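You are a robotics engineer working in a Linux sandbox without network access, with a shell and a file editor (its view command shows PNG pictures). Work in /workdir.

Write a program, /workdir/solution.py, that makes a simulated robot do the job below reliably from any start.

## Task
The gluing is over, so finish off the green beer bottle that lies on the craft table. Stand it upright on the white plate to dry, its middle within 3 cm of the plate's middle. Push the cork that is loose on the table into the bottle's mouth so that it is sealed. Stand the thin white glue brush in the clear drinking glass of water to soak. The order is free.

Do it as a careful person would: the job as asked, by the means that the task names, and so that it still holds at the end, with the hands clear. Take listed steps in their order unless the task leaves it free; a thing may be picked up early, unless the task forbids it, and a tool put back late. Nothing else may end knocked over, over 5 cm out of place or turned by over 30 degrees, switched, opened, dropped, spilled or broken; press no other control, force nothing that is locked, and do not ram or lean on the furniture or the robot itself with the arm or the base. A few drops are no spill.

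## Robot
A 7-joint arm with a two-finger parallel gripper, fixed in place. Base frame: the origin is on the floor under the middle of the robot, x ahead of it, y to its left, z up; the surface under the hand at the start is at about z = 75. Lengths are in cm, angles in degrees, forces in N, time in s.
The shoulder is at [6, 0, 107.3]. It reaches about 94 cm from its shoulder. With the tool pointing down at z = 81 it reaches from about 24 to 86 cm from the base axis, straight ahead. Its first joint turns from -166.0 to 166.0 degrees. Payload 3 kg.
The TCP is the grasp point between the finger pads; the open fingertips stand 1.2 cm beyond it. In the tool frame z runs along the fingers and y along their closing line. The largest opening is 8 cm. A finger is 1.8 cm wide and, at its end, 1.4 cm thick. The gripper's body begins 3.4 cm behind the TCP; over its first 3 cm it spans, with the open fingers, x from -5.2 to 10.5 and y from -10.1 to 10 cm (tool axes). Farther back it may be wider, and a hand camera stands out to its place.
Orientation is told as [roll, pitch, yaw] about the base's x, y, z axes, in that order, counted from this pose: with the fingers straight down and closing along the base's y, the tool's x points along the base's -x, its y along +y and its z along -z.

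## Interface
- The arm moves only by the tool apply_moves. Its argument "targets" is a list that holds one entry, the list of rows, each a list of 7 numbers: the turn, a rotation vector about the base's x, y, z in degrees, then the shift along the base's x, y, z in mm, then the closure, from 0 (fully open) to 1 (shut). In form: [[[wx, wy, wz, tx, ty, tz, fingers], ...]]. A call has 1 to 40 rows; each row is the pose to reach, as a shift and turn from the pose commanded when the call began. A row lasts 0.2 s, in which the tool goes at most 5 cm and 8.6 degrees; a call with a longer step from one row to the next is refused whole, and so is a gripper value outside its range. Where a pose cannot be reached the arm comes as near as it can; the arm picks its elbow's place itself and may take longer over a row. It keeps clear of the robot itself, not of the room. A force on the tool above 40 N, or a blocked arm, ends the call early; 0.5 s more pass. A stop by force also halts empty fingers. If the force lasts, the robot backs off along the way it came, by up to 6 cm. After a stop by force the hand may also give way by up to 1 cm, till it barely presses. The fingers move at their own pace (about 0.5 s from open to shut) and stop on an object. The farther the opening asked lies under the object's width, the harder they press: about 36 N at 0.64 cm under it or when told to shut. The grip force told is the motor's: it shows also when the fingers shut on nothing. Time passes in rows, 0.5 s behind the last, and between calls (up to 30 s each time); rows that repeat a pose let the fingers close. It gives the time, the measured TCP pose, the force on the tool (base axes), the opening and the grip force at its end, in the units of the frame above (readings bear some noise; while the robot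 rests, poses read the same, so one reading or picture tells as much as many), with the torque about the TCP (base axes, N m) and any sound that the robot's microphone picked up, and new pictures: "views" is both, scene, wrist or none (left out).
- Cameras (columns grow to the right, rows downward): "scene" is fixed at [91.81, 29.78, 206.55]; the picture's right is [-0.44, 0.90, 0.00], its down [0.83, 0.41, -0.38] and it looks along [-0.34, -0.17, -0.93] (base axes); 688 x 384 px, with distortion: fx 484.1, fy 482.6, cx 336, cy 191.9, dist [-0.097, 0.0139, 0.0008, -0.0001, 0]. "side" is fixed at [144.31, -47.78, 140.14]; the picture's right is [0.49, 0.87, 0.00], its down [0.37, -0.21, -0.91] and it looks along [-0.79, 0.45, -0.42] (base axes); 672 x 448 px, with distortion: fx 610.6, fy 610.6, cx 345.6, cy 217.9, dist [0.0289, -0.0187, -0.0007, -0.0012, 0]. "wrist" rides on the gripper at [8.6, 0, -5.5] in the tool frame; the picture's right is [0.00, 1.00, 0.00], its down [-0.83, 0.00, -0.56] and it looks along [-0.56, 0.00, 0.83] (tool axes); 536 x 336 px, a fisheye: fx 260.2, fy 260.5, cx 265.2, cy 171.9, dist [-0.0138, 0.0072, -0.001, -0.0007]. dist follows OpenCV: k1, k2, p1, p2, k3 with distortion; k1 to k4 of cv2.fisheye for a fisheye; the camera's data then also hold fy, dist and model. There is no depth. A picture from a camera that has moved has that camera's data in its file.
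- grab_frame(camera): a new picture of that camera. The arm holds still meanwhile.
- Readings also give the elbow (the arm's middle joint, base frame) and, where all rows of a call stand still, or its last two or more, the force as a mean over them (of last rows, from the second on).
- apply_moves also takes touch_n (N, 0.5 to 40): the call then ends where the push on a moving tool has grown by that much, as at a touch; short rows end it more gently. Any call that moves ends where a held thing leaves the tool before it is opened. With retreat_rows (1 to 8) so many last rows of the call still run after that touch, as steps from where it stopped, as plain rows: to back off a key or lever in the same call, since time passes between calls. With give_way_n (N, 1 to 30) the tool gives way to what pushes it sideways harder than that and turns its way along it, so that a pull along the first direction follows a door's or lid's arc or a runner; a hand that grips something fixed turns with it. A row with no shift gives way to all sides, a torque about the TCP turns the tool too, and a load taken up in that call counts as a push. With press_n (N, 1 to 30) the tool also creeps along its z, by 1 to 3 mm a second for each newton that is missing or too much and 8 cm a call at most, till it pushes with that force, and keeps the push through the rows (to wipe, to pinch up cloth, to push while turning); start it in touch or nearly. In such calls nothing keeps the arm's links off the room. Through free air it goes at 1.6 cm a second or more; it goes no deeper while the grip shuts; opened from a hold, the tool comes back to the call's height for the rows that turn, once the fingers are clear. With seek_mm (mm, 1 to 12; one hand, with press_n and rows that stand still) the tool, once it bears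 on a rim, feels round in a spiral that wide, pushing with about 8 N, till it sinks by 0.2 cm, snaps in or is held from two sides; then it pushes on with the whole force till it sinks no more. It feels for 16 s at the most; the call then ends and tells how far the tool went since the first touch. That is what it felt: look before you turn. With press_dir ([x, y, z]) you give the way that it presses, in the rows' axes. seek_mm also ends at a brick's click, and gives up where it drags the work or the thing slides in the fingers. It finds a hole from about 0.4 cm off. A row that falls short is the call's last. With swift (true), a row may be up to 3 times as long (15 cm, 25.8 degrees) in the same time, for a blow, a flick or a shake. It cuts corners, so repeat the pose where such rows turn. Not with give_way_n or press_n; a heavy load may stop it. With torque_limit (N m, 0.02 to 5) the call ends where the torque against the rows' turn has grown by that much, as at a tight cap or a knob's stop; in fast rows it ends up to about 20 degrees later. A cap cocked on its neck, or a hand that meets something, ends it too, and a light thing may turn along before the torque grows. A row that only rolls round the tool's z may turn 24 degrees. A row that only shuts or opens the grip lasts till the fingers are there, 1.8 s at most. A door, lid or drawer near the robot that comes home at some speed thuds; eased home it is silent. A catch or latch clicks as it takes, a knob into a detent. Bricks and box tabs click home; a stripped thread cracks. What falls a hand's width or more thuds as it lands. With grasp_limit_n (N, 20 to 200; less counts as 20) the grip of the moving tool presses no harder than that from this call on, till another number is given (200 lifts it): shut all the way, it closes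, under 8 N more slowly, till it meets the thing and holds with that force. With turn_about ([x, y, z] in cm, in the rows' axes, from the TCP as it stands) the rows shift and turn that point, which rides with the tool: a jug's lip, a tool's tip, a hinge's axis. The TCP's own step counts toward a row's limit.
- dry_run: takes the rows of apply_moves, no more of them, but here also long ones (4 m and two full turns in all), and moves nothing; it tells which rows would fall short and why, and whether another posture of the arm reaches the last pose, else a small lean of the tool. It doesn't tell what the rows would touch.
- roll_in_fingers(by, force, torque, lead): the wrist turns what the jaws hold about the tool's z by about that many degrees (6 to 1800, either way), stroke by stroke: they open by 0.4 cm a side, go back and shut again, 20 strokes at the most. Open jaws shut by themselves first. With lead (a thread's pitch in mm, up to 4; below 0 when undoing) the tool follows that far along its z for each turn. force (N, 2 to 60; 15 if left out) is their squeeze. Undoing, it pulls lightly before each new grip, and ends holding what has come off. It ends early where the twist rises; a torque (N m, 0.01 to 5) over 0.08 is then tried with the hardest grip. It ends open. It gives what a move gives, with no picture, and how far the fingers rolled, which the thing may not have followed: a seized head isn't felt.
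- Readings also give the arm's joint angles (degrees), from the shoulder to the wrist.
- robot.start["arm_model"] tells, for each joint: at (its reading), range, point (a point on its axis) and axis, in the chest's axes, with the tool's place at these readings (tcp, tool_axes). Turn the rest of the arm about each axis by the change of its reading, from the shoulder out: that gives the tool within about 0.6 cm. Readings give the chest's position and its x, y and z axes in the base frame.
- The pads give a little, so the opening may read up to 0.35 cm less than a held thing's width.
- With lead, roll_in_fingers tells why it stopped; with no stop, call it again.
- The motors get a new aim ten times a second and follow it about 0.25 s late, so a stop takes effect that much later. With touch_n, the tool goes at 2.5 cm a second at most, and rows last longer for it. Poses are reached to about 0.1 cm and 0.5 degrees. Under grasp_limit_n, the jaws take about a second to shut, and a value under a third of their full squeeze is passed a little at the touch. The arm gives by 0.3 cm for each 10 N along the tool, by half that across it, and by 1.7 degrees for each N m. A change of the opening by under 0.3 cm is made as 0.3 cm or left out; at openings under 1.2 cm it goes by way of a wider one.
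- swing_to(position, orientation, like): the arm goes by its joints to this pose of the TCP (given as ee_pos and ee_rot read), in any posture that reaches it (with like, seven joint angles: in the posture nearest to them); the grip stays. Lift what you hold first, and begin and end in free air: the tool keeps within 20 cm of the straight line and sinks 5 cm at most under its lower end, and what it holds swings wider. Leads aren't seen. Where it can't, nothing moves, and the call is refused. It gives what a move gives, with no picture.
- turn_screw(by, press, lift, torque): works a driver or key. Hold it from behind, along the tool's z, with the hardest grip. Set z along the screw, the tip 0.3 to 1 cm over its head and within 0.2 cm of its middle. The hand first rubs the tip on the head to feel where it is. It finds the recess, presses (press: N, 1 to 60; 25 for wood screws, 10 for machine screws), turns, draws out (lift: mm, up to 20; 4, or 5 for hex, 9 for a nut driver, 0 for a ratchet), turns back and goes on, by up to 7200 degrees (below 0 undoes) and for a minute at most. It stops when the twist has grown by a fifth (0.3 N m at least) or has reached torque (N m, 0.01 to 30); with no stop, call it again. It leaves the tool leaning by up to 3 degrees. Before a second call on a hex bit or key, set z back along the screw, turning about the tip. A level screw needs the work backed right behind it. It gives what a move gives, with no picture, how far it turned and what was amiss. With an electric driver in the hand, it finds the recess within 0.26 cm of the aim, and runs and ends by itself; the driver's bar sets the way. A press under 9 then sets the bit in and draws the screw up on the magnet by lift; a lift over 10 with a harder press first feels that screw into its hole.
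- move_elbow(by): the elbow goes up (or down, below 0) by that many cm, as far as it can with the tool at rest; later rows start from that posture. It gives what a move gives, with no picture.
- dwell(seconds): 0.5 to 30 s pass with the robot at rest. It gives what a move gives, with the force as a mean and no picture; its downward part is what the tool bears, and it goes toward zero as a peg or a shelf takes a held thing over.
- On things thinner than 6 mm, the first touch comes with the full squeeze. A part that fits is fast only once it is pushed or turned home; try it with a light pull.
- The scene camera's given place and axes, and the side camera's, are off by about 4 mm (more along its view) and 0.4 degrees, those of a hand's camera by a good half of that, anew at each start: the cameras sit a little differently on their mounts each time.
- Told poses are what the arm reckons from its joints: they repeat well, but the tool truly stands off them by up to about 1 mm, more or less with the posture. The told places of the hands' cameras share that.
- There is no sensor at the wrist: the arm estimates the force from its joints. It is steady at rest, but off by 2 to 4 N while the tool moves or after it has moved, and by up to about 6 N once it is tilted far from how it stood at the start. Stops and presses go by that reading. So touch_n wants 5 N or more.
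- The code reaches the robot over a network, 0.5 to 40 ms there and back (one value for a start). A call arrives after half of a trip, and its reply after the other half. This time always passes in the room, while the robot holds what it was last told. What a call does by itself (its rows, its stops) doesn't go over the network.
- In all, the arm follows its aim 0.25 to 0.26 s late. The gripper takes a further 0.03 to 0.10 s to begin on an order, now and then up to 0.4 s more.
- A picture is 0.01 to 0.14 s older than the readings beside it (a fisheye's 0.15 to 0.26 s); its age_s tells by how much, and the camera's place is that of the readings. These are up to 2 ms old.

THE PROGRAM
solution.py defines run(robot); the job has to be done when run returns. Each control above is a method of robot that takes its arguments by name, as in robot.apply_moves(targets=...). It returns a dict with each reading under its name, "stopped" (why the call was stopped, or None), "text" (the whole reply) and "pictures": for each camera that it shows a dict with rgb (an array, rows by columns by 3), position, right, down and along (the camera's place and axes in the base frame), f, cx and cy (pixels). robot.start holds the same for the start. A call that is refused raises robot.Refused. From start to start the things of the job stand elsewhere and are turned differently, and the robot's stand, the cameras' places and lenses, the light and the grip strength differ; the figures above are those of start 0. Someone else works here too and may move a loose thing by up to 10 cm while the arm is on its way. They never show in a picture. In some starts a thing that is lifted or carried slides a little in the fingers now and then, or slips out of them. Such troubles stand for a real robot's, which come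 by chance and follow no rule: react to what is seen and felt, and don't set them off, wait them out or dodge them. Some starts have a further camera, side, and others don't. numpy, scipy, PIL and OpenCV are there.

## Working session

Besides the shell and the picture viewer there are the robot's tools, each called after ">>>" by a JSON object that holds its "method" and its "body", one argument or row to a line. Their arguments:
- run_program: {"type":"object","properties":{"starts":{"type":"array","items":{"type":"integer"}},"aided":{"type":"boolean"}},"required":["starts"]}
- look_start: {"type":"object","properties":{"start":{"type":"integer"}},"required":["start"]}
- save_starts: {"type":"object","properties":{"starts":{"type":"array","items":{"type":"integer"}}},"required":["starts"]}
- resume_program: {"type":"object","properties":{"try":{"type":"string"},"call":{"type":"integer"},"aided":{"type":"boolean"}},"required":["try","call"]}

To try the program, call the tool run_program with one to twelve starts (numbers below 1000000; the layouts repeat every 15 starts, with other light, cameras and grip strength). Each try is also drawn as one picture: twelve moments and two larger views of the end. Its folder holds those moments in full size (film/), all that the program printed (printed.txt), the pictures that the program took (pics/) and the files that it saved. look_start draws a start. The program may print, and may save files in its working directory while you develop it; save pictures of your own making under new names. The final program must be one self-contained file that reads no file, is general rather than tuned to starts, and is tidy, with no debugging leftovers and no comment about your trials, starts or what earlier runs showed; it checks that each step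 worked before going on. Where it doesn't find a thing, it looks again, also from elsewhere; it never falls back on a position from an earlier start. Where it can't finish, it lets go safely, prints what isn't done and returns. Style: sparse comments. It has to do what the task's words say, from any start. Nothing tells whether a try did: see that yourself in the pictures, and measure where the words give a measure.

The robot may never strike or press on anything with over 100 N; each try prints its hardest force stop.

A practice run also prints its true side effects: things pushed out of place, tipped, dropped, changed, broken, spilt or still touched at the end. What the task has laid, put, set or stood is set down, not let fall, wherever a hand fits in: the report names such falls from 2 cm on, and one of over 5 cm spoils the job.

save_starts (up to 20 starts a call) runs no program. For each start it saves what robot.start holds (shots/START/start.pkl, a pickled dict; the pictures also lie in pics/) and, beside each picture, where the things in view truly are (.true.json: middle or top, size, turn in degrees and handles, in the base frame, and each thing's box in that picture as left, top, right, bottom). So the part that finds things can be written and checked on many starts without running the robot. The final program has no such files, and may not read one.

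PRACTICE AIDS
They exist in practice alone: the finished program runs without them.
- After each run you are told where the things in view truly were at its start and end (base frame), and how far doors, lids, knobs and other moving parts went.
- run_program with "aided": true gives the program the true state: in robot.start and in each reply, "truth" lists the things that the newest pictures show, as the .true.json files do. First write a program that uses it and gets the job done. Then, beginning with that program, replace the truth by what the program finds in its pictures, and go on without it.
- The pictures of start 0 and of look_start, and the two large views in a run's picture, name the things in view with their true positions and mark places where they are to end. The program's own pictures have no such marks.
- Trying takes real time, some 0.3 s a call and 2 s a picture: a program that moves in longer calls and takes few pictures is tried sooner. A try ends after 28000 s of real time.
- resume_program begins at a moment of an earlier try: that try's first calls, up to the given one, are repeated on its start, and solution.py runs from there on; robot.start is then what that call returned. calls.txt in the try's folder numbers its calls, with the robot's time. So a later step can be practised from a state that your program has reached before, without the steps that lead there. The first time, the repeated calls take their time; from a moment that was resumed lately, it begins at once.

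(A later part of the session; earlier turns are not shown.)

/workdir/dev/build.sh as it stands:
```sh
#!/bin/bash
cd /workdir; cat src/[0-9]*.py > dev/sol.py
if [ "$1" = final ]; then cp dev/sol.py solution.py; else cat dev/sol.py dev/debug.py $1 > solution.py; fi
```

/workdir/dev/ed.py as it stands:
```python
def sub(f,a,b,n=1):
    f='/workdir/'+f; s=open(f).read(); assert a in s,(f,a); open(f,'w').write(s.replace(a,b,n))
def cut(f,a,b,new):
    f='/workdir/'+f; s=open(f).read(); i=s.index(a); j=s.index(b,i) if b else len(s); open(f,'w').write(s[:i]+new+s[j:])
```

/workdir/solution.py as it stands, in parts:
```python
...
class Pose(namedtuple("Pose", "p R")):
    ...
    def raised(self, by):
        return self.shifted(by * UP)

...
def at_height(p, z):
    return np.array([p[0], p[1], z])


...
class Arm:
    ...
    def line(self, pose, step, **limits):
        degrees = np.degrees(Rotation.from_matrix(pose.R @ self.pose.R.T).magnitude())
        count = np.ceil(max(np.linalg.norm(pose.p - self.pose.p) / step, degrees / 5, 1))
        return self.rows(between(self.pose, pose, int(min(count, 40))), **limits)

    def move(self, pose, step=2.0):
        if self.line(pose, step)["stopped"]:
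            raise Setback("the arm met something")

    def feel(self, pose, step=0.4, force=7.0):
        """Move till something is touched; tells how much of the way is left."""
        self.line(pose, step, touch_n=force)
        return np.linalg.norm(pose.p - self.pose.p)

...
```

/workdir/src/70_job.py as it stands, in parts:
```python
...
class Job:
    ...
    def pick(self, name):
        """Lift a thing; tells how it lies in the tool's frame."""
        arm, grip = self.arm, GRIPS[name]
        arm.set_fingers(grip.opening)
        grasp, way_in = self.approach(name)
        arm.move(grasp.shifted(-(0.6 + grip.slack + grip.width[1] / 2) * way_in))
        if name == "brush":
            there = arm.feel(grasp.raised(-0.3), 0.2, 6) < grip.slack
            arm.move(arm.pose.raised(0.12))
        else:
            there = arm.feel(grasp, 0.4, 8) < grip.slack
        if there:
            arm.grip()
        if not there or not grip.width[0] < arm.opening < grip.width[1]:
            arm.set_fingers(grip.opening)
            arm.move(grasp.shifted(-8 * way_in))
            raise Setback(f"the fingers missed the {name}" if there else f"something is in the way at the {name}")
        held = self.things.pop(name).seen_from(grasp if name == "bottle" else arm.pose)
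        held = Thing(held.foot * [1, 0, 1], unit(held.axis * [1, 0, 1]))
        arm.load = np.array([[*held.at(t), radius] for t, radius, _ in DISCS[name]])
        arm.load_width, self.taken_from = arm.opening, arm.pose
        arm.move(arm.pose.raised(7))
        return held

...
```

>>> {"method": "run_program", "body": {
  "starts": [300,301,302,303,304,305,306,307,308,309,310,311]
}}

```text
start 300: the program ran to its end; ended at 196 s after 129 calls; force stops 0; side effects: none; picture: runs/025_start300/film.png
truly, at the start (base frame, cm): beer bottle middle [41.4, 14.0, 78.7], turned -148.0 degrees; plate top [64.6, 24.3, 75.3], turned 90.0 degrees; glue brush middle [49.3, 33.2, 75.4], turned -110.0 degrees; rinsing glass middle [62.7, -9.6, 80.0], turned 19.0 degrees; blue sand jar lid middle [35.0, -9.5, 82.6], turned 78.0 degrees; small spray bottle trigger middle [39.0, -28.0, 93.0], turned to -0.0 degrees (shut 0.0, open 20.0); red sand jar lid middle [35.8, -19.0, 82.6], turned 87.0 degrees; blue sand jar middle [35.0, -9.5, 78.9], turned 78.0 degrees; red sand jar middle [35.8, -19.0, 78.9], turned 87.0 degrees; funnel middle [47.7, -17.6, 79.1], turned -70.0 degrees; small spray bottle middle [36.0, -28.5, 86.2], turned -170.0 degrees; mixing cup middle [61.5, -19.5, 78.0], turned 90.0 degrees; yellow sand jar middle [67.5, 3.5, 78.9], turned 82.0 degrees
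truly, at the end (base frame, cm): beer bottle middle [64.9, 24.9, 89.3], turned 151.0 degrees; plate top [64.6, 24.3, 75.3], turned 90.0 degrees; glue brush middle [64.7, -9.8, 83.6], turned 178.0 degrees; rinsing glass middle [62.7, -9.6, 80.0], turned 19.0 degrees; bottle cork middle [64.9, 24.9, 102.9], turned 90.0 degrees
truly, parts that move: small spray bottle trigger turns from 0 (shut) to 20 (open) degrees: -0 at the start, -0 to -0 on the way, -0 at the end; banding wheel plate turns from 0 (shut) to 360 (open) degrees: -0 at the start, -0 to -0 on the way, -0 at the end; spares drawer slides from 0 (shut) to 95 (open) mm: 0 at the start, 0 to 0 on the way, 0 at the end; dial turns from 0 (shut) to 355 (open) degrees: 0 at the start, 0 to 0 on the way, 0 at the end; sticks drawer slides from 0 (shut) to 95 (open) mm: 0 at the start, 0 to 0 on the way, 0 at the end; tubes drawer slides from 0 (shut) to 95 (open) mm: 0 at the start, 0 to 0 on the way, 0 at the end; corks drawer slides from 0 (shut) to 95 (open) mm: 0 at the start, 0 to 0 on the way, 0 at the end
Done.

start 301: the program ran to its end; ended at 229 s after 153 calls; force stops 0; side effects: none; picture: runs/025_start301/film.png
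truly, at the start (base frame, cm): beer bottle middle [41.4, 14.0, 78.7], turned -148.0 degrees; plate top [64.6, 24.3, 75.3], turned 90.0 degrees; glue brush middle [49.3, 33.1, 75.4], turned -110.0 degrees; rinsing glass middle [61.8, -5.8, 80.0], turned 15.0 degrees; pink paint tube cap middle [36.5, 37.2, 84.5], turned 37.0 degrees; paint bottle cap middle [35.0, 38.7, 85.0], turned 60.0 degrees; paint bottle cap middle [33.9, 40.6, 86.2], turned 110.0 degrees; glue jar middle [37.8, 30.3, 79.7], turned 90.0 degrees; purple paint tube cap middle [31.5, 38.6, 84.5], turned -67.0 degrees; white paint tube cap middle [37.5, 40.8, 84.6], turned 108.0 degrees; glue jar lid middle [37.8, 21.9, 75.7], turned 89.0 degrees; blue sand jar lid middle [35.0, -9.5, 82.6], turned 78.0 degrees; pink paint tube middle [36.2, 37.6, 80.0], turned 37.0 degrees; purple paint tube middle [32.1, 38.9, 80.1], turned -67.0 degrees; paint bottle middle [35.0, 38.7, 80.4], turned 60.0 degrees; white paint tube middle [37.0, 40.7, 80.1], turned 108.0 degrees
truly, at the end (base frame, cm): beer bottle middle [64.6, 24.5, 89.3], turned 161.0 degrees; plate top [64.6, 24.3, 75.3], turned 90.0 degrees; glue brush middle [63.7, -5.8, 83.6], turned 180.0 degrees; rinsing glass middle [61.8, -5.8, 80.0], turned 15.0 degrees; bottle cork middle [64.6, 24.5, 102.9], turned 104.0 degrees
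truly, parts that move: small spray bottle trigger turns from 0 (shut) to 20 (open) degrees: -0 at the start, -0 to -0 on the way, -0 at the end; banding wheel plate turns from 0 (shut) to 360 (open) degrees: -0 at the start, -0 to -0 on the way, -0 at the end; spares drawer slides from 0 (shut) to 95 (open) mm: 0 at the start, 0 to 0 on the way, 0 at the end; tubes drawer slides from 0 (shut) to 95 (open) mm: 0 at the start, 0 to 0 on the way, 0 at the end; sticks drawer slides from 0 (shut) to 95 (open) mm: 0 at the start, 0 to 0 on the way, 0 at the end; corks drawer slides from 0 (shut) to 95 (open) mm: 0 at the start, 0 to 0 on the way, 0 at the end; dial turns from 0 (shut) to 355 (open) degrees: 0 at the start, 0 to 0 on the way, 0 at the end
stand_bottle: it slipped out of the fingers
Done.

start 302: the program ran to its end; ended at 188 s after 123 calls; force stops 0; side effects: none; picture: runs/025_start302/film.png
truly, at the start (base frame, cm): beer bottle middle [41.4, 19.0, 78.7], turned -148.0 degrees; plate top [64.6, 29.3, 75.3], turned 90.0 degrees; glue brush middle [49.3, 38.1, 75.4], turned -110.0 degrees; rinsing glass middle [64.4, -5.4, 80.0], turned 89.0 degrees; blue sand jar lid middle [35.0, -4.5, 82.6], turned 78.0 degrees; blue sand jar middle [35.0, -4.5, 78.9], turned 78.0 degrees; red sand jar lid middle [35.8, -14.0, 82.6], turned 87.0 degrees; small spray bottle trigger middle [39.0, -23.0, 93.0], turned to -0.0 degrees (shut 0.0, open 20.0); yellow sand jar middle [67.5, 8.5, 78.9], turned 82.0 degrees; funnel middle [47.7, -12.6, 79.1], turned -70.0 degrees; glue jar lid middle [37.8, 26.9, 75.7], turned 89.0 degrees; red sand jar middle [35.8, -14.0, 78.9], turned 87.0 degrees; glue jar middle [37.8, 35.3, 79.7],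 turned 90.0 degrees; pink paint tube cap middle [36.5, 42.2, 84.5], turned 37.0 degrees; mixing cup middle [61.5, -14.5, 78.0], turned 90.0 degrees; plate middle [64.6, 29.3, 76.1], turned 90.0 degrees
truly, at the end (base frame, cm): beer bottle middle [64.6, 29.1, 89.3], turned 150.0 degrees; plate top [64.6, 29.3, 75.3], turned 90.0 degrees; glue brush middle [66.3, -5.4, 83.7], turned -179.0 degrees; rinsing glass middle [64.4, -5.4, 80.0], turned 88.0 degrees; bottle cork middle [64.6, 29.1, 102.9], turned 89.0 degrees
truly, parts that move: small spray bottle trigger turns from 0 (shut) to 20 (open) degrees: -0 at the start, -0 to -0 on the way, -0 at the end; banding wheel plate turns from 0 (shut) to 360 (open) degrees: -0 at the start, -0 to -0 on the way, -0 at the end; spares drawer slides from 0 (shut) to 95 (open) mm: 0 at the start, 0 to 0 on the way, 0 at the end; tubes drawer slides from 0 (shut) to 95 (open) mm: 0 at the start, 0 to 0 on the way, 0 at the end; sticks drawer slides from 0 (shut) to 95 (open) mm: 0 at the start, 0 to 0 on the way, 0 at the end; dial turns from 0 (shut) to 355 (open) degrees: 0 at the start, 0 to 0 on the way, 0 at the end; corks drawer slides from 0 (shut) to 95 (open) mm: 0 at the start, 0 to 0 on the way, 0 at the end
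Done.

start 303: the program ran to its end; ended at 198 s after 125 calls; force stops 0; side effects: none; picture: runs/025_start303/film.png
truly, at the start (base frame, cm): beer bottle middle [41.4, 24.0, 78.7], turned -148.0 degrees; plate top [64.6, 34.3, 75.3], turned 90.0 degrees; glue brush middle [49.3, 43.2, 75.4], turned -110.0 degrees; rinsing glass middle [59.6, 2.1, 80.0], turned -47.0 degrees; small spray bottle trigger middle [39.0, -18.0, 93.0], turned to -0.0 degrees (shut 0.0, open 20.0); red sand jar lid middle [35.8, -9.0, 82.6], turned 87.0 degrees; small spray bottle middle [36.0, -18.5, 86.2], turned -170.0 degrees; blue sand jar lid middle [35.0, 0.5, 82.6], turned 78.0 degrees; funnel middle [47.7, -7.6, 79.1], turned -70.0 degrees; mixing cup middle [61.5, -9.5, 78.0], turned 90.0 degrees; red sand jar middle [35.8, -9.0, 78.9], turned 87.0 degrees; blue sand jar middle [35.0, 0.5, 78.9], turned 78.0 degrees; banding wheel plate middle [43.5, -30.5, 80.5], turned to -0.0 degrees (shut 0.0, open 360.0); banding wheel middle [43.5, -30.5, 77.3], turned 90.0 degrees; sponge middle [74.5, -12.5, 76.6]; yellow sand jar middle [67.5, 13.5, 78.9], turned 82.0 degrees
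truly, at the end (base frame, cm): beer bottle middle [64.7, 34.5, 89.3], turned 161.0 degrees; plate top [64.6, 34.3, 75.3], turned 90.0 degrees; glue brush middle [61.4, 2.8, 83.7], turned -159.0 degrees; rinsing glass middle [59.6, 2.1, 80.0], turned -47.0 degrees; bottle cork middle [64.7, 34.5, 102.9], turned 114.0 degrees
truly, parts that move: small spray bottle trigger turns from 0 (shut) to 20 (open) degrees: -0 at the start, -0 to -0 on the way, -0 at the end; banding wheel plate turns from 0 (shut) to 360 (open) degrees: -0 at the start, -0 to -0 on the way, -0 at the end; spares drawer slides from 0 (shut) to 95 (open) mm: 0 at the start, 0 to 0 on the way, 0 at the end; sticks drawer slides from 0 (shut) to 95 (open) mm: 0 at the start, 0 to 0 on the way, 0 at the end; tubes drawer slides from 0 (shut) to 95 (open) mm: 0 at the start, 0 to 0 on the way, 0 at the end; dial turns from 0 (shut) to 355 (open) degrees: 0 at the start, 0 to 0 on the way, 0 at the end; kitchen scale tare button slides from 0 (shut) to 2 (open) mm: -0 at the start, -0 to -0 on the way, -0 at the end; corks drawer slides from 0 (shut) to 95 (open) mm: 0 at the start, 0 to 0 on the way, 0 at the end
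Done.

start 304: the program ran to its end; ended at 189 s after 122 calls; force stops 0; side effects: none; picture: runs/025_start304/film.png
truly, at the start (base frame, cm): beer bottle middle [41.4, 14.0, 78.7], turned -148.0 degrees; plate top [73.6, 22.7, 75.3], turned -76.0 degrees; glue brush middle [56.1, 33.1, 75.4], turned -99.0 degrees; rinsing glass middle [59.3, -6.9, 80.0], turned 26.0 degrees; blue sand jar lid middle [35.0, -9.5, 82.6], turned 78.0 degrees; pink paint tube cap middle [36.5, 37.2, 84.5], turned 37.0 degrees; glue jar middle [37.8, 30.3, 79.7], turned 90.0 degrees; glue jar lid middle [37.8, 21.9, 75.7], turned 89.0 degrees; paint bottle cap middle [35.0, 38.7, 85.0], turned 60.0 degrees; paint bottle cap middle [33.9, 40.6, 86.2], turned 110.0 degrees; purple paint tube cap middle [31.5, 38.6, 84.5], turned -67.0 degrees; blue sand jar middle [35.0, -9.5, 78.9], turned 78.0 degrees; white paint tube cap middle [37.5, 40.8, 84.6], turned 108.0 degrees; pink paint tube middle [36.2, 37.6, 80.0], turned 37.0 degrees; red sand jar lid middle [35.8, -19.0, 82.6], turned 87.0 degrees; small spray bottle trigger middle [39.0, -28.0, 93.0], turned to -0.0 degrees (shut 0.0, open 20.0)
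truly, at the end (base frame, cm): beer bottle middle [73.6, 22.5, 89.3], turned 141.0 degrees; plate top [73.6, 22.7, 75.3], turned -76.0 degrees; glue brush middle [61.1, -6.3, 83.6], turned -158.0 degrees; rinsing glass middle [59.3, -6.9, 80.0], turned 26.0 degrees; bottle cork middle [73.6, 22.5, 102.9], turned 106.0 degrees
truly, parts that move: small spray bottle trigger turns from 0 (shut) to 20 (open) degrees: -0 at the start, -0 to -0 on the way, -0 at the end; banding wheel plate turns from 0 (shut) to 360 (open) degrees: -0 at the start, -0 to -0 on the way, -0 at the end; spares drawer slides from 0 (shut) to 95 (open) mm: 0 at the start, 0 to 0 on the way, 0 at the end; sticks drawer slides from 0 (shut) to 95 (open) mm: 0 at the start, 0 to 0 on the way, 0 at the end; dial turns from 0 (shut) to 355 (open) degrees: 0 at the start, 0 to 0 on the way, 0 at the end; tubes drawer slides from 0 (shut) to 95 (open) mm: 0 at the start, 0 to 0 on the way, 0 at the end
Done.

start 305: the program ran to its end; ended at 192 s after 122 calls; force stops 0; side effects: none; picture: runs/025_start305/film.png
truly, at the start (base frame, cm): beer bottle middle [46.4, 19.0, 78.7], turned -148.0 degrees; plate top [77.6, 27.9, 75.3], turned -6.0 degrees; glue brush middle [54.3, 38.1, 75.4], turned -110.0 degrees; rinsing glass middle [51.8, -0.8, 80.0], turned -85.0 degrees; paint bottle cap middle [38.9, 45.6, 86.2], turned 110.0 degrees; paint bottle cap middle [40.0, 43.7, 85.0], turned 60.0 degrees; pink paint tube cap middle [41.5, 42.2, 84.5], turned 37.0 degrees; purple paint tube cap middle [36.5, 43.6, 84.5], turned -67.0 degrees; white paint tube cap middle [42.5, 45.8, 84.6], turned 108.0 degrees; glue jar middle [42.8, 35.3, 79.7], turned 90.0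 degrees; pink paint tube middle [41.2, 42.6, 80.0], turned 37.0 degrees; purple paint tube middle [37.1, 43.9, 80.1], turned -67.0 degrees; paint bottle middle [40.0, 43.7, 80.4], turned 60.0 degrees; white paint tube middle [42.0, 45.7, 80.1], turned 108.0 degrees; paint bottle middle [38.9, 45.6, 81.0], turned 110.0 degrees; glue jar lid middle [42.8, 26.9, 75.7], turned 89.0 degrees
truly, at the end (base frame, cm): beer bottle middle [77.6, 27.6, 89.3], turned 112.0 degrees; plate top [77.6, 27.9, 75.3], turned -6.0 degrees; glue brush middle [50.8, 0.9, 83.6], turned -59.0 degrees; rinsing glass middle [51.8, -0.8, 80.0], turned -85.0 degrees; bottle cork middle [77.6, 27.6, 102.9], turned 106.0 degrees
truly, parts that move: small spray bottle trigger turns from 0 (shut) to 20 (open) degrees: -0 at the start, -0 to -0 on the way, -0 at the end; banding wheel plate turns from 0 (shut) to 360 (open) degrees: -0 at the start, -0 to -0 on the way, -0 at the end; spares drawer slides from 0 (shut) to 95 (open) mm: 0 at the start, 0 to 0 on the way, 0 at the end; dial turns from 0 (shut) to 355 (open) degrees: 0 at the start, 0 to 0 on the way, 0 at the end; tubes drawer slides from 0 (shut) to 95 (open) mm: 0 at the start, 0 to 0 on the way, 0 at the end; sticks drawer slides from 0 (shut) to 95 (open) mm: 0 at the start, 0 to 0 on the way, 0 at the end
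Done.

start 306: the program ran to its end; ended at 192 s after 124 calls; force stops 0; side effects: none; picture: runs/025_start306/film.png
truly, at the start (base frame, cm): beer bottle middle [41.4, 19.0, 78.7], turned -148.0 degrees; plate top [64.6, 29.3, 75.3], turned 90.0 degrees; glue brush middle [49.3, 38.1, 75.4], turned -110.0 degrees; rinsing glass middle [63.4, -1.9, 80.0], turned 155.0 degrees; small spray bottle trigger middle [39.0, -23.0, 93.0], turned to -0.0 degrees (shut 0.0, open 20.0); blue sand jar lid middle [35.0, -4.5, 82.6], turned 78.0 degrees; red sand jar lid middle [35.8, -14.0, 82.6], turned 87.0 degrees; small spray bottle middle [36.0, -23.5, 86.2], turned -170.0 degrees; funnel middle [47.7, -12.6, 79.1], turned -70.0 degrees; blue sand jar middle [35.0, -4.5, 78.9], turned 78.0 degrees; red sand jar middle [35.8, -14.0, 78.9], turned 87.0 degrees; mixing cup middle [61.5, -14.5, 78.0], turned 90.0 degrees
truly, at the end (base frame, cm): beer bottle middle [64.6, 29.2, 89.3], turned 161.0 degrees; plate top [64.6, 29.3, 75.3], turned 90.0 degrees; glue brush middle [65.2, -1.1, 83.6], turned -158.0 degrees; rinsing glass middle [63.4, -1.9, 80.0], turned 155.0 degrees; bottle cork middle [64.6, 29.2, 102.9], turned 90.0 degrees
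truly, parts that move: small spray bottle trigger turns from 0 (shut) to 20 (open) degrees: -0 at the start, -0 to -0 on the way, -0 at the end; banding wheel plate turns from 0 (shut) to 360 (open) degrees: -0 at the start, -0 to -0 on the way, -0 at the end; spares drawer slides from 0 (shut) to 95 (open) mm: 0 at the start, 0 to 0 on the way, 0 at the end; sticks drawer slides from 0 (shut) to 95 (open) mm: 0 at the start, 0 to 0 on the way, 0 at the end; tubes drawer slides from 0 (shut) to 95 (open) mm: 0 at the start, 0 to 0 on the way, 0 at the end; dial turns from 0 (shut) to 355 (open) degrees: 0 at the start, 0 to 0 on the way, 0 at the end; corks drawer slides from 0 (shut) to 95 (open) mm: 0 at the start, 0 to 0 on the way, 0 at the end
Done.

start 307: the program ran to its end; ended at 253 s after 167 calls; force stops 0; side effects: none; picture: runs/025_start307/film.png
truly, at the start (base frame, cm): beer bottle middle [41.4, 19.0, 78.7], turned -148.0 degrees; plate top [64.6, 29.3, 75.3], turned 90.0 degrees; glue brush middle [50.8, 44.1, 75.4], turned 173.0 degrees; rinsing glass middle [63.7, -2.7, 80.0], turned 165.0 degrees; paint bottle cap middle [33.9, 45.6, 86.2], turned 110.0 degrees; paint bottle cap middle [35.0, 43.7, 85.0], turned 60.0 degrees; purple paint tube cap middle [31.5, 43.6, 84.5], turned -67.0 degrees; pink paint tube cap middle [36.5, 42.2, 84.5], turned 37.0 degrees; white paint tube cap middle [37.5, 45.8, 84.6], turned 108.0 degrees; purple paint tube middle [32.1, 43.9, 80.1], turned -67.0 degrees; pink paint tube middle [36.2, 42.6, 80.0], turned 37.0 degrees; white paint tube middle [37.0, 45.7, 80.1], turned 108.0 degrees; paint bottle middle [33.9, 45.6, 81.0], turned 110.0 degrees; paint bottle middle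 [35.0, 43.7, 80.4], turned 60.0 degrees; flame tin middle [34.5, 44.9, 79.6], turned 90.0 degrees; glue jar middle [37.8, 35.3, 79.7], turned 90.0 degrees
truly, at the end (base frame, cm): beer bottle middle [64.8, 29.6, 89.3], turned 161.0 degrees; plate top [64.6, 29.3, 75.3], turned 90.0 degrees; glue brush middle [65.6, -2.2, 83.6], turned -161.0 degrees; rinsing glass middle [63.7, -2.7, 80.0], turned 165.0 degrees; bottle cork middle [64.8, 29.6, 102.9], turned 43.0 degrees
truly, parts that move: small spray bottle trigger turns from 0 (shut) to 20 (open) degrees: -0 at the start, -0 to -0 on the way, -0 at the end; banding wheel plate turns from 0 (shut) to 360 (open) degrees: -0 at the start, -0 to -0 on the way, -0 at the end; spares drawer slides from 0 (shut) to 95 (open) mm: 0 at the start, 0 to 0 on the way, 0 at the end; dial turns from 0 (shut) to 355 (open) degrees: 0 at the start, 0 to 0 on the way, 0 at the end; tubes drawer slides from 0 (shut) to 95 (open) mm: 0 at the start, 0 to 0 on the way, 0 at the end; sticks drawer slides from 0 (shut) to 95 (open) mm: 0 at the start, 0 to 0 on the way, 0 at the end
cork_bottle: it slipped out of the fingers
Done.

start 308: the program ran to its end; ended at 182 s after 122 calls; force stops 1, the hardest at 40 N; side effects: none; picture: runs/025_start308/film.png
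truly, at the start (base frame, cm): beer bottle middle [48.6, 61.0, 78.7], turned 32.0 degrees; plate top [19.7, 51.8, 75.3], turned -8.0 degrees; glue brush middle [39.2, 32.6, 75.4], turned -10.0 degrees; rinsing glass middle [26.2, 81.4, 80.0], turned -85.0 degrees; paint bottle cap middle [56.1, 34.4, 86.2], turned -70.0 degrees; white paint tube cap middle [52.5, 34.2, 84.6], turned -72.0 degrees; paint bottle cap middle [55.0, 36.3, 85.0], turned -120.0 degrees; pink paint tube cap middle [53.5, 37.7, 84.5], turned -143.0 degrees; purple paint tube cap middle [58.5, 36.4, 84.5], turned 113.0 degrees; paint bottle middle [56.1, 34.4, 81.0], turned -70.0 degrees; pink paint tube middle [53.8, 37.4, 80.0], turned -143.0 degrees; paint bottle middle [55.0, 36.3, 80.4], turned -120.0 degrees; purple paint tube middle [57.9, 36.1, 80.1], turned 113.0 degrees; flame tin middle [55.5, 35.1, 79.6], turned -90.0 degrees; glue jar middle [52.2, 44.6, 79.7], turned -90.0 degrees
truly, at the end (base frame, cm): beer bottle middle [20.0, 51.2, 89.3], turned 61.0 degrees; plate top [19.7, 51.8, 75.3], turned -8.0 degrees; glue brush middle [25.2, 83.1, 83.6], turned -61.0 degrees; rinsing glass middle [26.2, 81.4, 80.0], turned -85.0 degrees; bottle cork middle [20.0, 51.2, 102.9], turned -107.0 degrees
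truly, parts that move: small spray bottle trigger turns from 0 (shut) to 20 (open) degrees: -0 at the start, -0 to -0 on the way, -0 at the end
Done.

start 309: the program ran to its end; ended at 184 s after 121 calls; force stops 0; side effects: none; picture: runs/025_start309/film.png
truly, at the start (base frame, cm): beer bottle middle [39.1, -12.3, 78.7], turned 167.0 degrees; plate top [68.7, -27.4, 75.3], turned 37.0 degrees; glue brush middle [58.3, -4.4, 75.4], turned -155.0 degrees; rinsing glass middle [41.1, -40.0, 80.0], turned -40.0 degrees; paint bottle cap middle [52.7, 11.8, 86.2], turned 65.0 degrees; paint bottle cap middle [52.1, 9.7, 85.0], turned 15.0 degrees; pink paint tube cap middle [52.1, 7.6, 84.5], turned -8.0 degrees; purple paint tube cap middle [49.6, 12.1, 84.5], turned -112.0 degrees; white paint tube cap middle [55.4, 9.4, 84.6], turned 63.0 degrees; glue jar middle [48.2, 1.8, 79.7], turned 45.0 degrees; pink paint tube middle [52.2, 8.0, 80.0], turned -8.0 degrees; purple paint tube middle [50.2, 11.8, 80.1], turned -112.0 degrees; paint bottle middle [52.1, 9.7, 80.4], turned 15.0 degrees; paint bottle middle [52.7, 11.8, 81.0], turned 65.0 degrees; white paint tube middle [54.9, 9.6, 80.1], turned 63.0 degrees; flame tin middle [52.6, 10.8, 79.6], turned 45.0 degrees
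truly, at the end (base frame, cm): beer bottle middle [68.8, -27.0, 89.3], turned 169.0 degrees; plate top [68.7, -27.4, 75.3], turned 37.0 degrees; glue brush middle [42.5, -41.3, 83.6], turned 139.0 degrees; rinsing glass middle [41.1, -40.0, 80.0], turned -40.0 degrees; bottle cork middle [68.8, -27.0, 102.9], turned 63.0 degrees
truly, parts that move: small spray bottle trigger turns from 0 (shut) to 20 (open) degrees: -0 at the start, -0 to -0 on the way, -0 at the end; banding wheel plate turns from 0 (shut) to 360 (open) degrees: -0 at the start, -0 to -0 on the way, -0 at the end; spares drawer slides from 0 (shut) to 95 (open) mm: 0 at the start, 0 to 0 on the way, 0 at the end; dial turns from 0 (shut) to 355 (open) degrees: 0 at the start, 0 to 0 on the way, 0 at the end; sticks drawer slides from 0 (shut) to 95 (open) mm: 0 at the start, 0 to 0 on the way, 0 at the end; tubes drawer slides from 0 (shut) to 95 (open) mm: 0 at the start, 0 to 0 on the way, 0 at the end
Done.

start 310: the program ran to its end; ended at 183 s after 118 calls; force stops 0; side effects: none; picture: runs/025_start310/film.png
truly, at the start (base frame, cm): beer bottle middle [35.6, -15.8, 78.7], turned 167.0 degrees; plate top [59.3, -25.0, 75.3], turned 45.0 degrees; glue brush middle [54.8, -7.9, 75.4], turned -155.0 degrees; rinsing glass middle [38.0, -48.9, 80.0], turned 172.0 degrees; pink paint tube cap middle [48.6, 4.1, 84.5], turned -8.0 degrees; paint bottle cap middle [48.6, 6.2, 85.0], turned 15.0 degrees; white paint tube cap middle [51.9, 5.9, 84.6], turned 63.0 degrees; glue jar middle [44.6, -1.7, 79.7], turned 45.0 degrees; paint bottle cap middle [49.2, 8.3, 86.2], turned 65.0 degrees; plate middle [59.3, -25.0, 76.1], turned 45.0 degrees; purple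 paint tube cap middle [46.1, 8.5, 84.5], turned -112.0 degrees; glue jar lid middle [38.7, -7.7, 75.7], turned 44.0 degrees; yellow sand jar middle [46.7, -41.7, 78.9], turned 37.0 degrees; white paint tube middle [51.4, 6.1, 80.1], turned 63.0 degrees; paint bottle middle [48.6, 6.2, 80.4], turned 15.0 degrees; purple paint tube middle [46.7, 8.3, 80.1], turned -112.0 degrees
truly, at the end (base frame, cm): beer bottle middle [59.2, -25.5, 89.3], turned 110.0 degrees; plate top [59.3, -25.0, 75.3], turned 45.0 degrees; glue brush middle [39.5, -50.1, 83.6], turned 142.0 degrees; rinsing glass middle [38.0, -48.9, 80.0], turned 172.0 degrees; bottle cork middle [59.2, -25.5, 102.9], turned 44.0 degrees
truly, parts that move: small spray bottle trigger turns from 0 (shut) to 20 (open) degrees: -0 at the start, -0 to -0 on the way, -0 at the end; banding wheel plate turns from 0 (shut) to 360 (open) degrees: -0 at the start, -0 to -0 on the way, -0 at the end; dial turns from 0 (shut) to 355 (open) degrees: 0 at the start, 0 to 0 on the way, 0 at the end; spares drawer slides from 0 (shut) to 95 (open) mm: 0 at the start, 0 to 0 on the way, 0 at the end
Done.

start 311: the program ran to its end; ended at 193 s after 125 calls; force stops 0; side effects: none; picture: runs/025_start311/film.png
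truly, at the start (base frame, cm): beer bottle middle [41.4, 24.0, 78.7], turned -148.0 degrees; plate top [70.8, 33.0, 75.3], turned -10.0 degrees; glue brush middle [49.3, 43.1, 75.4], turned -110.0 degrees; rinsing glass middle [60.3, 3.2, 80.0], turned 175.0 degrees; blue sand jar lid middle [35.0, 0.5, 82.6], turned 78.0 degrees; small spray bottle trigger middle [39.0, -18.0, 93.0], turned to -0.0 degrees (shut 0.0, open 20.0); blue sand jar middle [35.0, 0.5, 78.9], turned 78.0 degrees; red sand jar lid middle [35.8, -9.0, 82.6], turned 87.0 degrees; red sand jar middle [35.8, -9.0, 78.9], turned 87.0 degrees; funnel middle [47.7, -7.6, 79.1], turned -70.0 degrees; small spray bottle middle [36.0, -18.5, 86.2], turned -170.0 degrees; glue jar lid middle [37.8, 31.9, 75.7], turned 89.0 degrees; yellow sand jar middle [67.5, 13.5, 78.9], turned 82.0 degrees; glue jar middle [37.8, 40.3, 79.7], turned 90.0 degrees; pink paint tube cap middle [36.5, 47.2, 84.5], turned 37.0 degrees; mixing cup middle [61.5, -9.5, 78.0], turned 90.0 degrees
truly, at the end (base frame, cm): beer bottle middle [71.2, 32.7, 89.3], turned 111.0 degrees; plate top [70.8, 33.0, 75.3], turned -11.0 degrees; glue brush middle [62.1, 4.0, 83.6], turned -157.0 degrees; rinsing glass middle [60.3, 3.2, 80.0], turned 175.0 degrees; bottle cork middle [71.2, 32.7, 102.9], turned 106.0 degrees
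truly, parts that move: small spray bottle trigger turns from 0 (shut) to 20 (open) degrees: -0 at the start, -0 to -0 on the way, -0 at the end; banding wheel plate turns from 0 (shut) to 360 (open) degrees: -0 at the start, -0 to -0 on the way, -0 at the end; spares drawer slides from 0 (shut) to 95 (open) mm: 0 at the start, 0 to 0 on the way, 0 at the end; sticks drawer slides from 0 (shut) to 95 (open) mm: 0 at the start, 0 to 0 on the way, 0 at the end; dial turns from 0 (shut) to 355 (open) degrees: 0 at the start, 0 to 0 on the way, 0 at the end; tubes drawer slides from 0 (shut) to 95 (open) mm: 0 at the start, 0 to 0 on the way, 0 at the end; corks drawer slides from 0 (shut) to 95 (open) mm: 0 at the start, 0 to 0 on the way, 0 at the end
Done.
```

```bash
cd /workdir; cp solution.py dev/final_v1.py; sed -n 26,40p runs/025_start308/calls.txt | tr '\n' ';'; cat > dev/r3.py <<'E'
def _run(robot):
    arm = Arm(robot); arm.closure = 0.8; P = arm.pose
    for step, force in ((0.2, 6), (0.2, 6), (0.1, 6), (0.1, 6)):
        r = arm.line(Pose(at_height(P.p, 76.0), P.R), step, touch_n=force)
        print(step, r['ee_pos'], r['ft_force'], r['wrist_torque'], r['joint angles'], r['stopped'])
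        arm.move(P)
    for z in (77.2, 76.9, 76.7, 76.5, 76.4, 76.3, 76.2):
        r = arm.line(Pose(at_height(P.p, z), P.R), 0.1)
        print(z, r['ee_pos'], r['ft_force'], r['wrist_torque'], r['stopped'])
    arm.move(P)
E
bash dev/build.sh dev/r3.py
```

```text
26 29.9 s swing_to;27 31.6 s swing_to;28 33.3 s swing_to;29 33.3 s grab_frame;30 35.1 s apply_moves;31 37.8 s apply_moves;32 38.5 s apply_moves;33 40.2 s apply_moves;34 41.3 s apply_moves;35 42.6 s apply_moves;36 45.5 s swing_to;37 47.0 s swing_to;38 48.5 s swing_to;39 48.5 s grab_frame;40 50.5 s apply_moves;
```

>>> {"method": "resume_program", "body": {
  "try": "021_start113",
  "call": 31,
  "aided": true
}}

```text
start 113: the program ran to its end; ended at 65 s after 18 calls; force stops 0; side effects: none; picture: runs/026_start113/film.png
truly, at the start (base frame, cm): beer bottle middle [48.6, 61.0, 78.7], turned 32.0 degrees; plate top [19.7, 51.8, 75.3], turned -8.0 degrees; glue brush middle [39.1, 32.6, 75.4], turned -10.0 degrees; rinsing glass middle [26.2, 81.4, 80.0], turned -85.0 degrees; plate middle [19.7, 51.8, 76.1], turned -8.0 degrees; pink paint tube cap middle [53.5, 37.8, 84.5], turned -143.0 degrees; white paint tube cap middle [52.5, 34.2, 84.6], turned -72.0 degrees; paint bottle cap middle [55.0, 36.3, 85.0], turned -120.0 degrees; teaspoon middle [19.0, 34.5, 75.7], turned 4.0 degrees; paint bottle cap middle [56.1, 34.4, 86.2], turned -70.0 degrees; glue jar middle [52.2, 44.7, 79.7], turned -90.0 degrees; purple paint tube cap middle [58.5, 36.4, 84.5], turned 113.0 degrees; paint bottle middle [55.0, 36.3, 80.4], turned -120.0 degrees; yellow sand jar middle [22.5, 71.5, 78.9], turned -98.0 degrees; glue jar lid middle [52.2, 53.1, 75.7], turned -91.0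 degrees; paint bottle middle [56.1, 34.4, 81.0], turned -70.0 degrees
truly, at the end (base frame, cm): beer bottle middle [48.6, 61.0, 78.7], turned 32.0 degrees; plate top [19.7, 51.8, 75.3], turned -8.0 degrees; glue brush middle [39.1, 32.6, 75.4], turned -10.0 degrees; rinsing glass middle [26.2, 81.4, 80.0], turned -85.0 degrees; teaspoon middle [19.0, 34.5, 75.7], turned 4.0 degrees; white paint tube cap middle [52.5, 34.2, 84.6], turned -72.0 degrees; pink paint tube cap middle [53.5, 37.8, 84.5], turned -143.0 degrees; paint bottle middle [55.0, 36.3, 80.4], turned -120.0 degrees; flame tin middle [55.5, 35.1, 79.6], turned -90.0 degrees; glue jar middle [52.2, 44.7, 79.7], turned -90.0 degrees; paint bottle middle [56.1, 34.4, 81.0], turned -70.0 degrees; paint bottle cap middle [55.0, 36.3, 85.0], turned -120.0 degrees; paint bottle cap middle [56.1, 34.4, 86.2], turned -70.0 degrees; plate middle [19.7, 51.8, 76.1], turned -8.0 degrees; purple paint tube middle [57.9, 36.1, 80.1], turned 113.0 degrees; purple paint tube cap middle [58.5, 36.4, 84.5], turned 113.0 degrees
truly, parts that move: small spray bottle trigger turns from 0 (shut) to 20 (open) degrees: -0 at the start, -0 to -0 on the way, -0 at the end
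1 0.2 [34.35, 33.24, 76.48] [0.4, -2.3, 1.0] [0.27, -0.04, 0.13] [55.5, 23.2, -6.7, 142.1, -84.7, 18.9, -38.1] stopped in row 12: the force on the tool changed by as much as was asked; the commanded pose now lies on the row's line, as far along as the tool got
3 0.2 [34.38, 33.26, 76.47] [-1.1, -0.8, -0.3] [0.25, -0.16, 0.11] [55.1, 23.2, -6.4, 142.0, -84.7, 19.0, -38.2] stopped in row 12: the force on the tool changed by as much as was asked; the commanded pose now lies on the row's line, as far along as the tool got
5 0.1 [34.42, 33.32, 76.49] [-0.8, -1.0, 3.5] [0.09, 0.04, 0.01] [54.8, 23.2, -6.1, 141.9, -84.6, 19.1, -38.3] stopped in row 22: the force on the tool changed by as much as was asked; the commanded pose now lies on the row's line, as far along as the tool got
7 0.1 [34.38, 33.31, 76.46] [1.0, 0.4, 0.3] [-0.03, 0.11, 0.03] [54.6, 23.2, -5.8, 142.0, -84.8, 19.2, -38.2] stopped in row 23: the force on the tool changed by as much as was asked; the commanded pose now lies on the row's line, as far along as the tool got
9 77.2 [34.38, 33.37, 77.28] [-0.2, -2.7, 0.2] [0.4, -0.04, 0.16] None
10 76.9 [34.4, 33.29, 76.84] [0.7, -0.7, 0.0] [0.18, 0.06, 0.12] None
11 76.7 [34.41, 33.25, 76.73] [0.8, -1.4, 0.3] [0.26, 0.06, 0.21] None
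12 76.5 [34.37, 33.24, 76.47] [-0.6, -1.1, -0.4] [0.15, -0.17, 0.19] None
13 76.4 [34.39, 33.28, 76.47] [-1.5, -2.6, 3.2] [0.12, -0.1, 0.21] None
14 76.3 [34.41, 33.31, 76.48] [-0.2, -2.8, 8.5] [0.18, -0.01, 0.16] None
15 76.2 [34.41, 33.33, 76.48] [-0.6, -4.2, 14.5] [0.2, 0.0, 0.17] None
16 cpu 0 MB 105
```

```bash
cd /workdir/dev; python - <<'E'
from ed import *
sub('src/70_job.py','arm.feel(grasp.raised(-0.3), 0.2, 6)','arm.feel(grasp.raised(-0.3), 0.1, 6)')
E
cd ..; bash dev/build.sh final; diff solution.py dev/final_v1.py
```

```text
1059c1059
<             there = arm.feel(grasp.raised(-0.3), 0.1, 6) < grip.slack
---
>             there = arm.feel(grasp.raised(-0.3), 0.2, 6) < grip.slack
```

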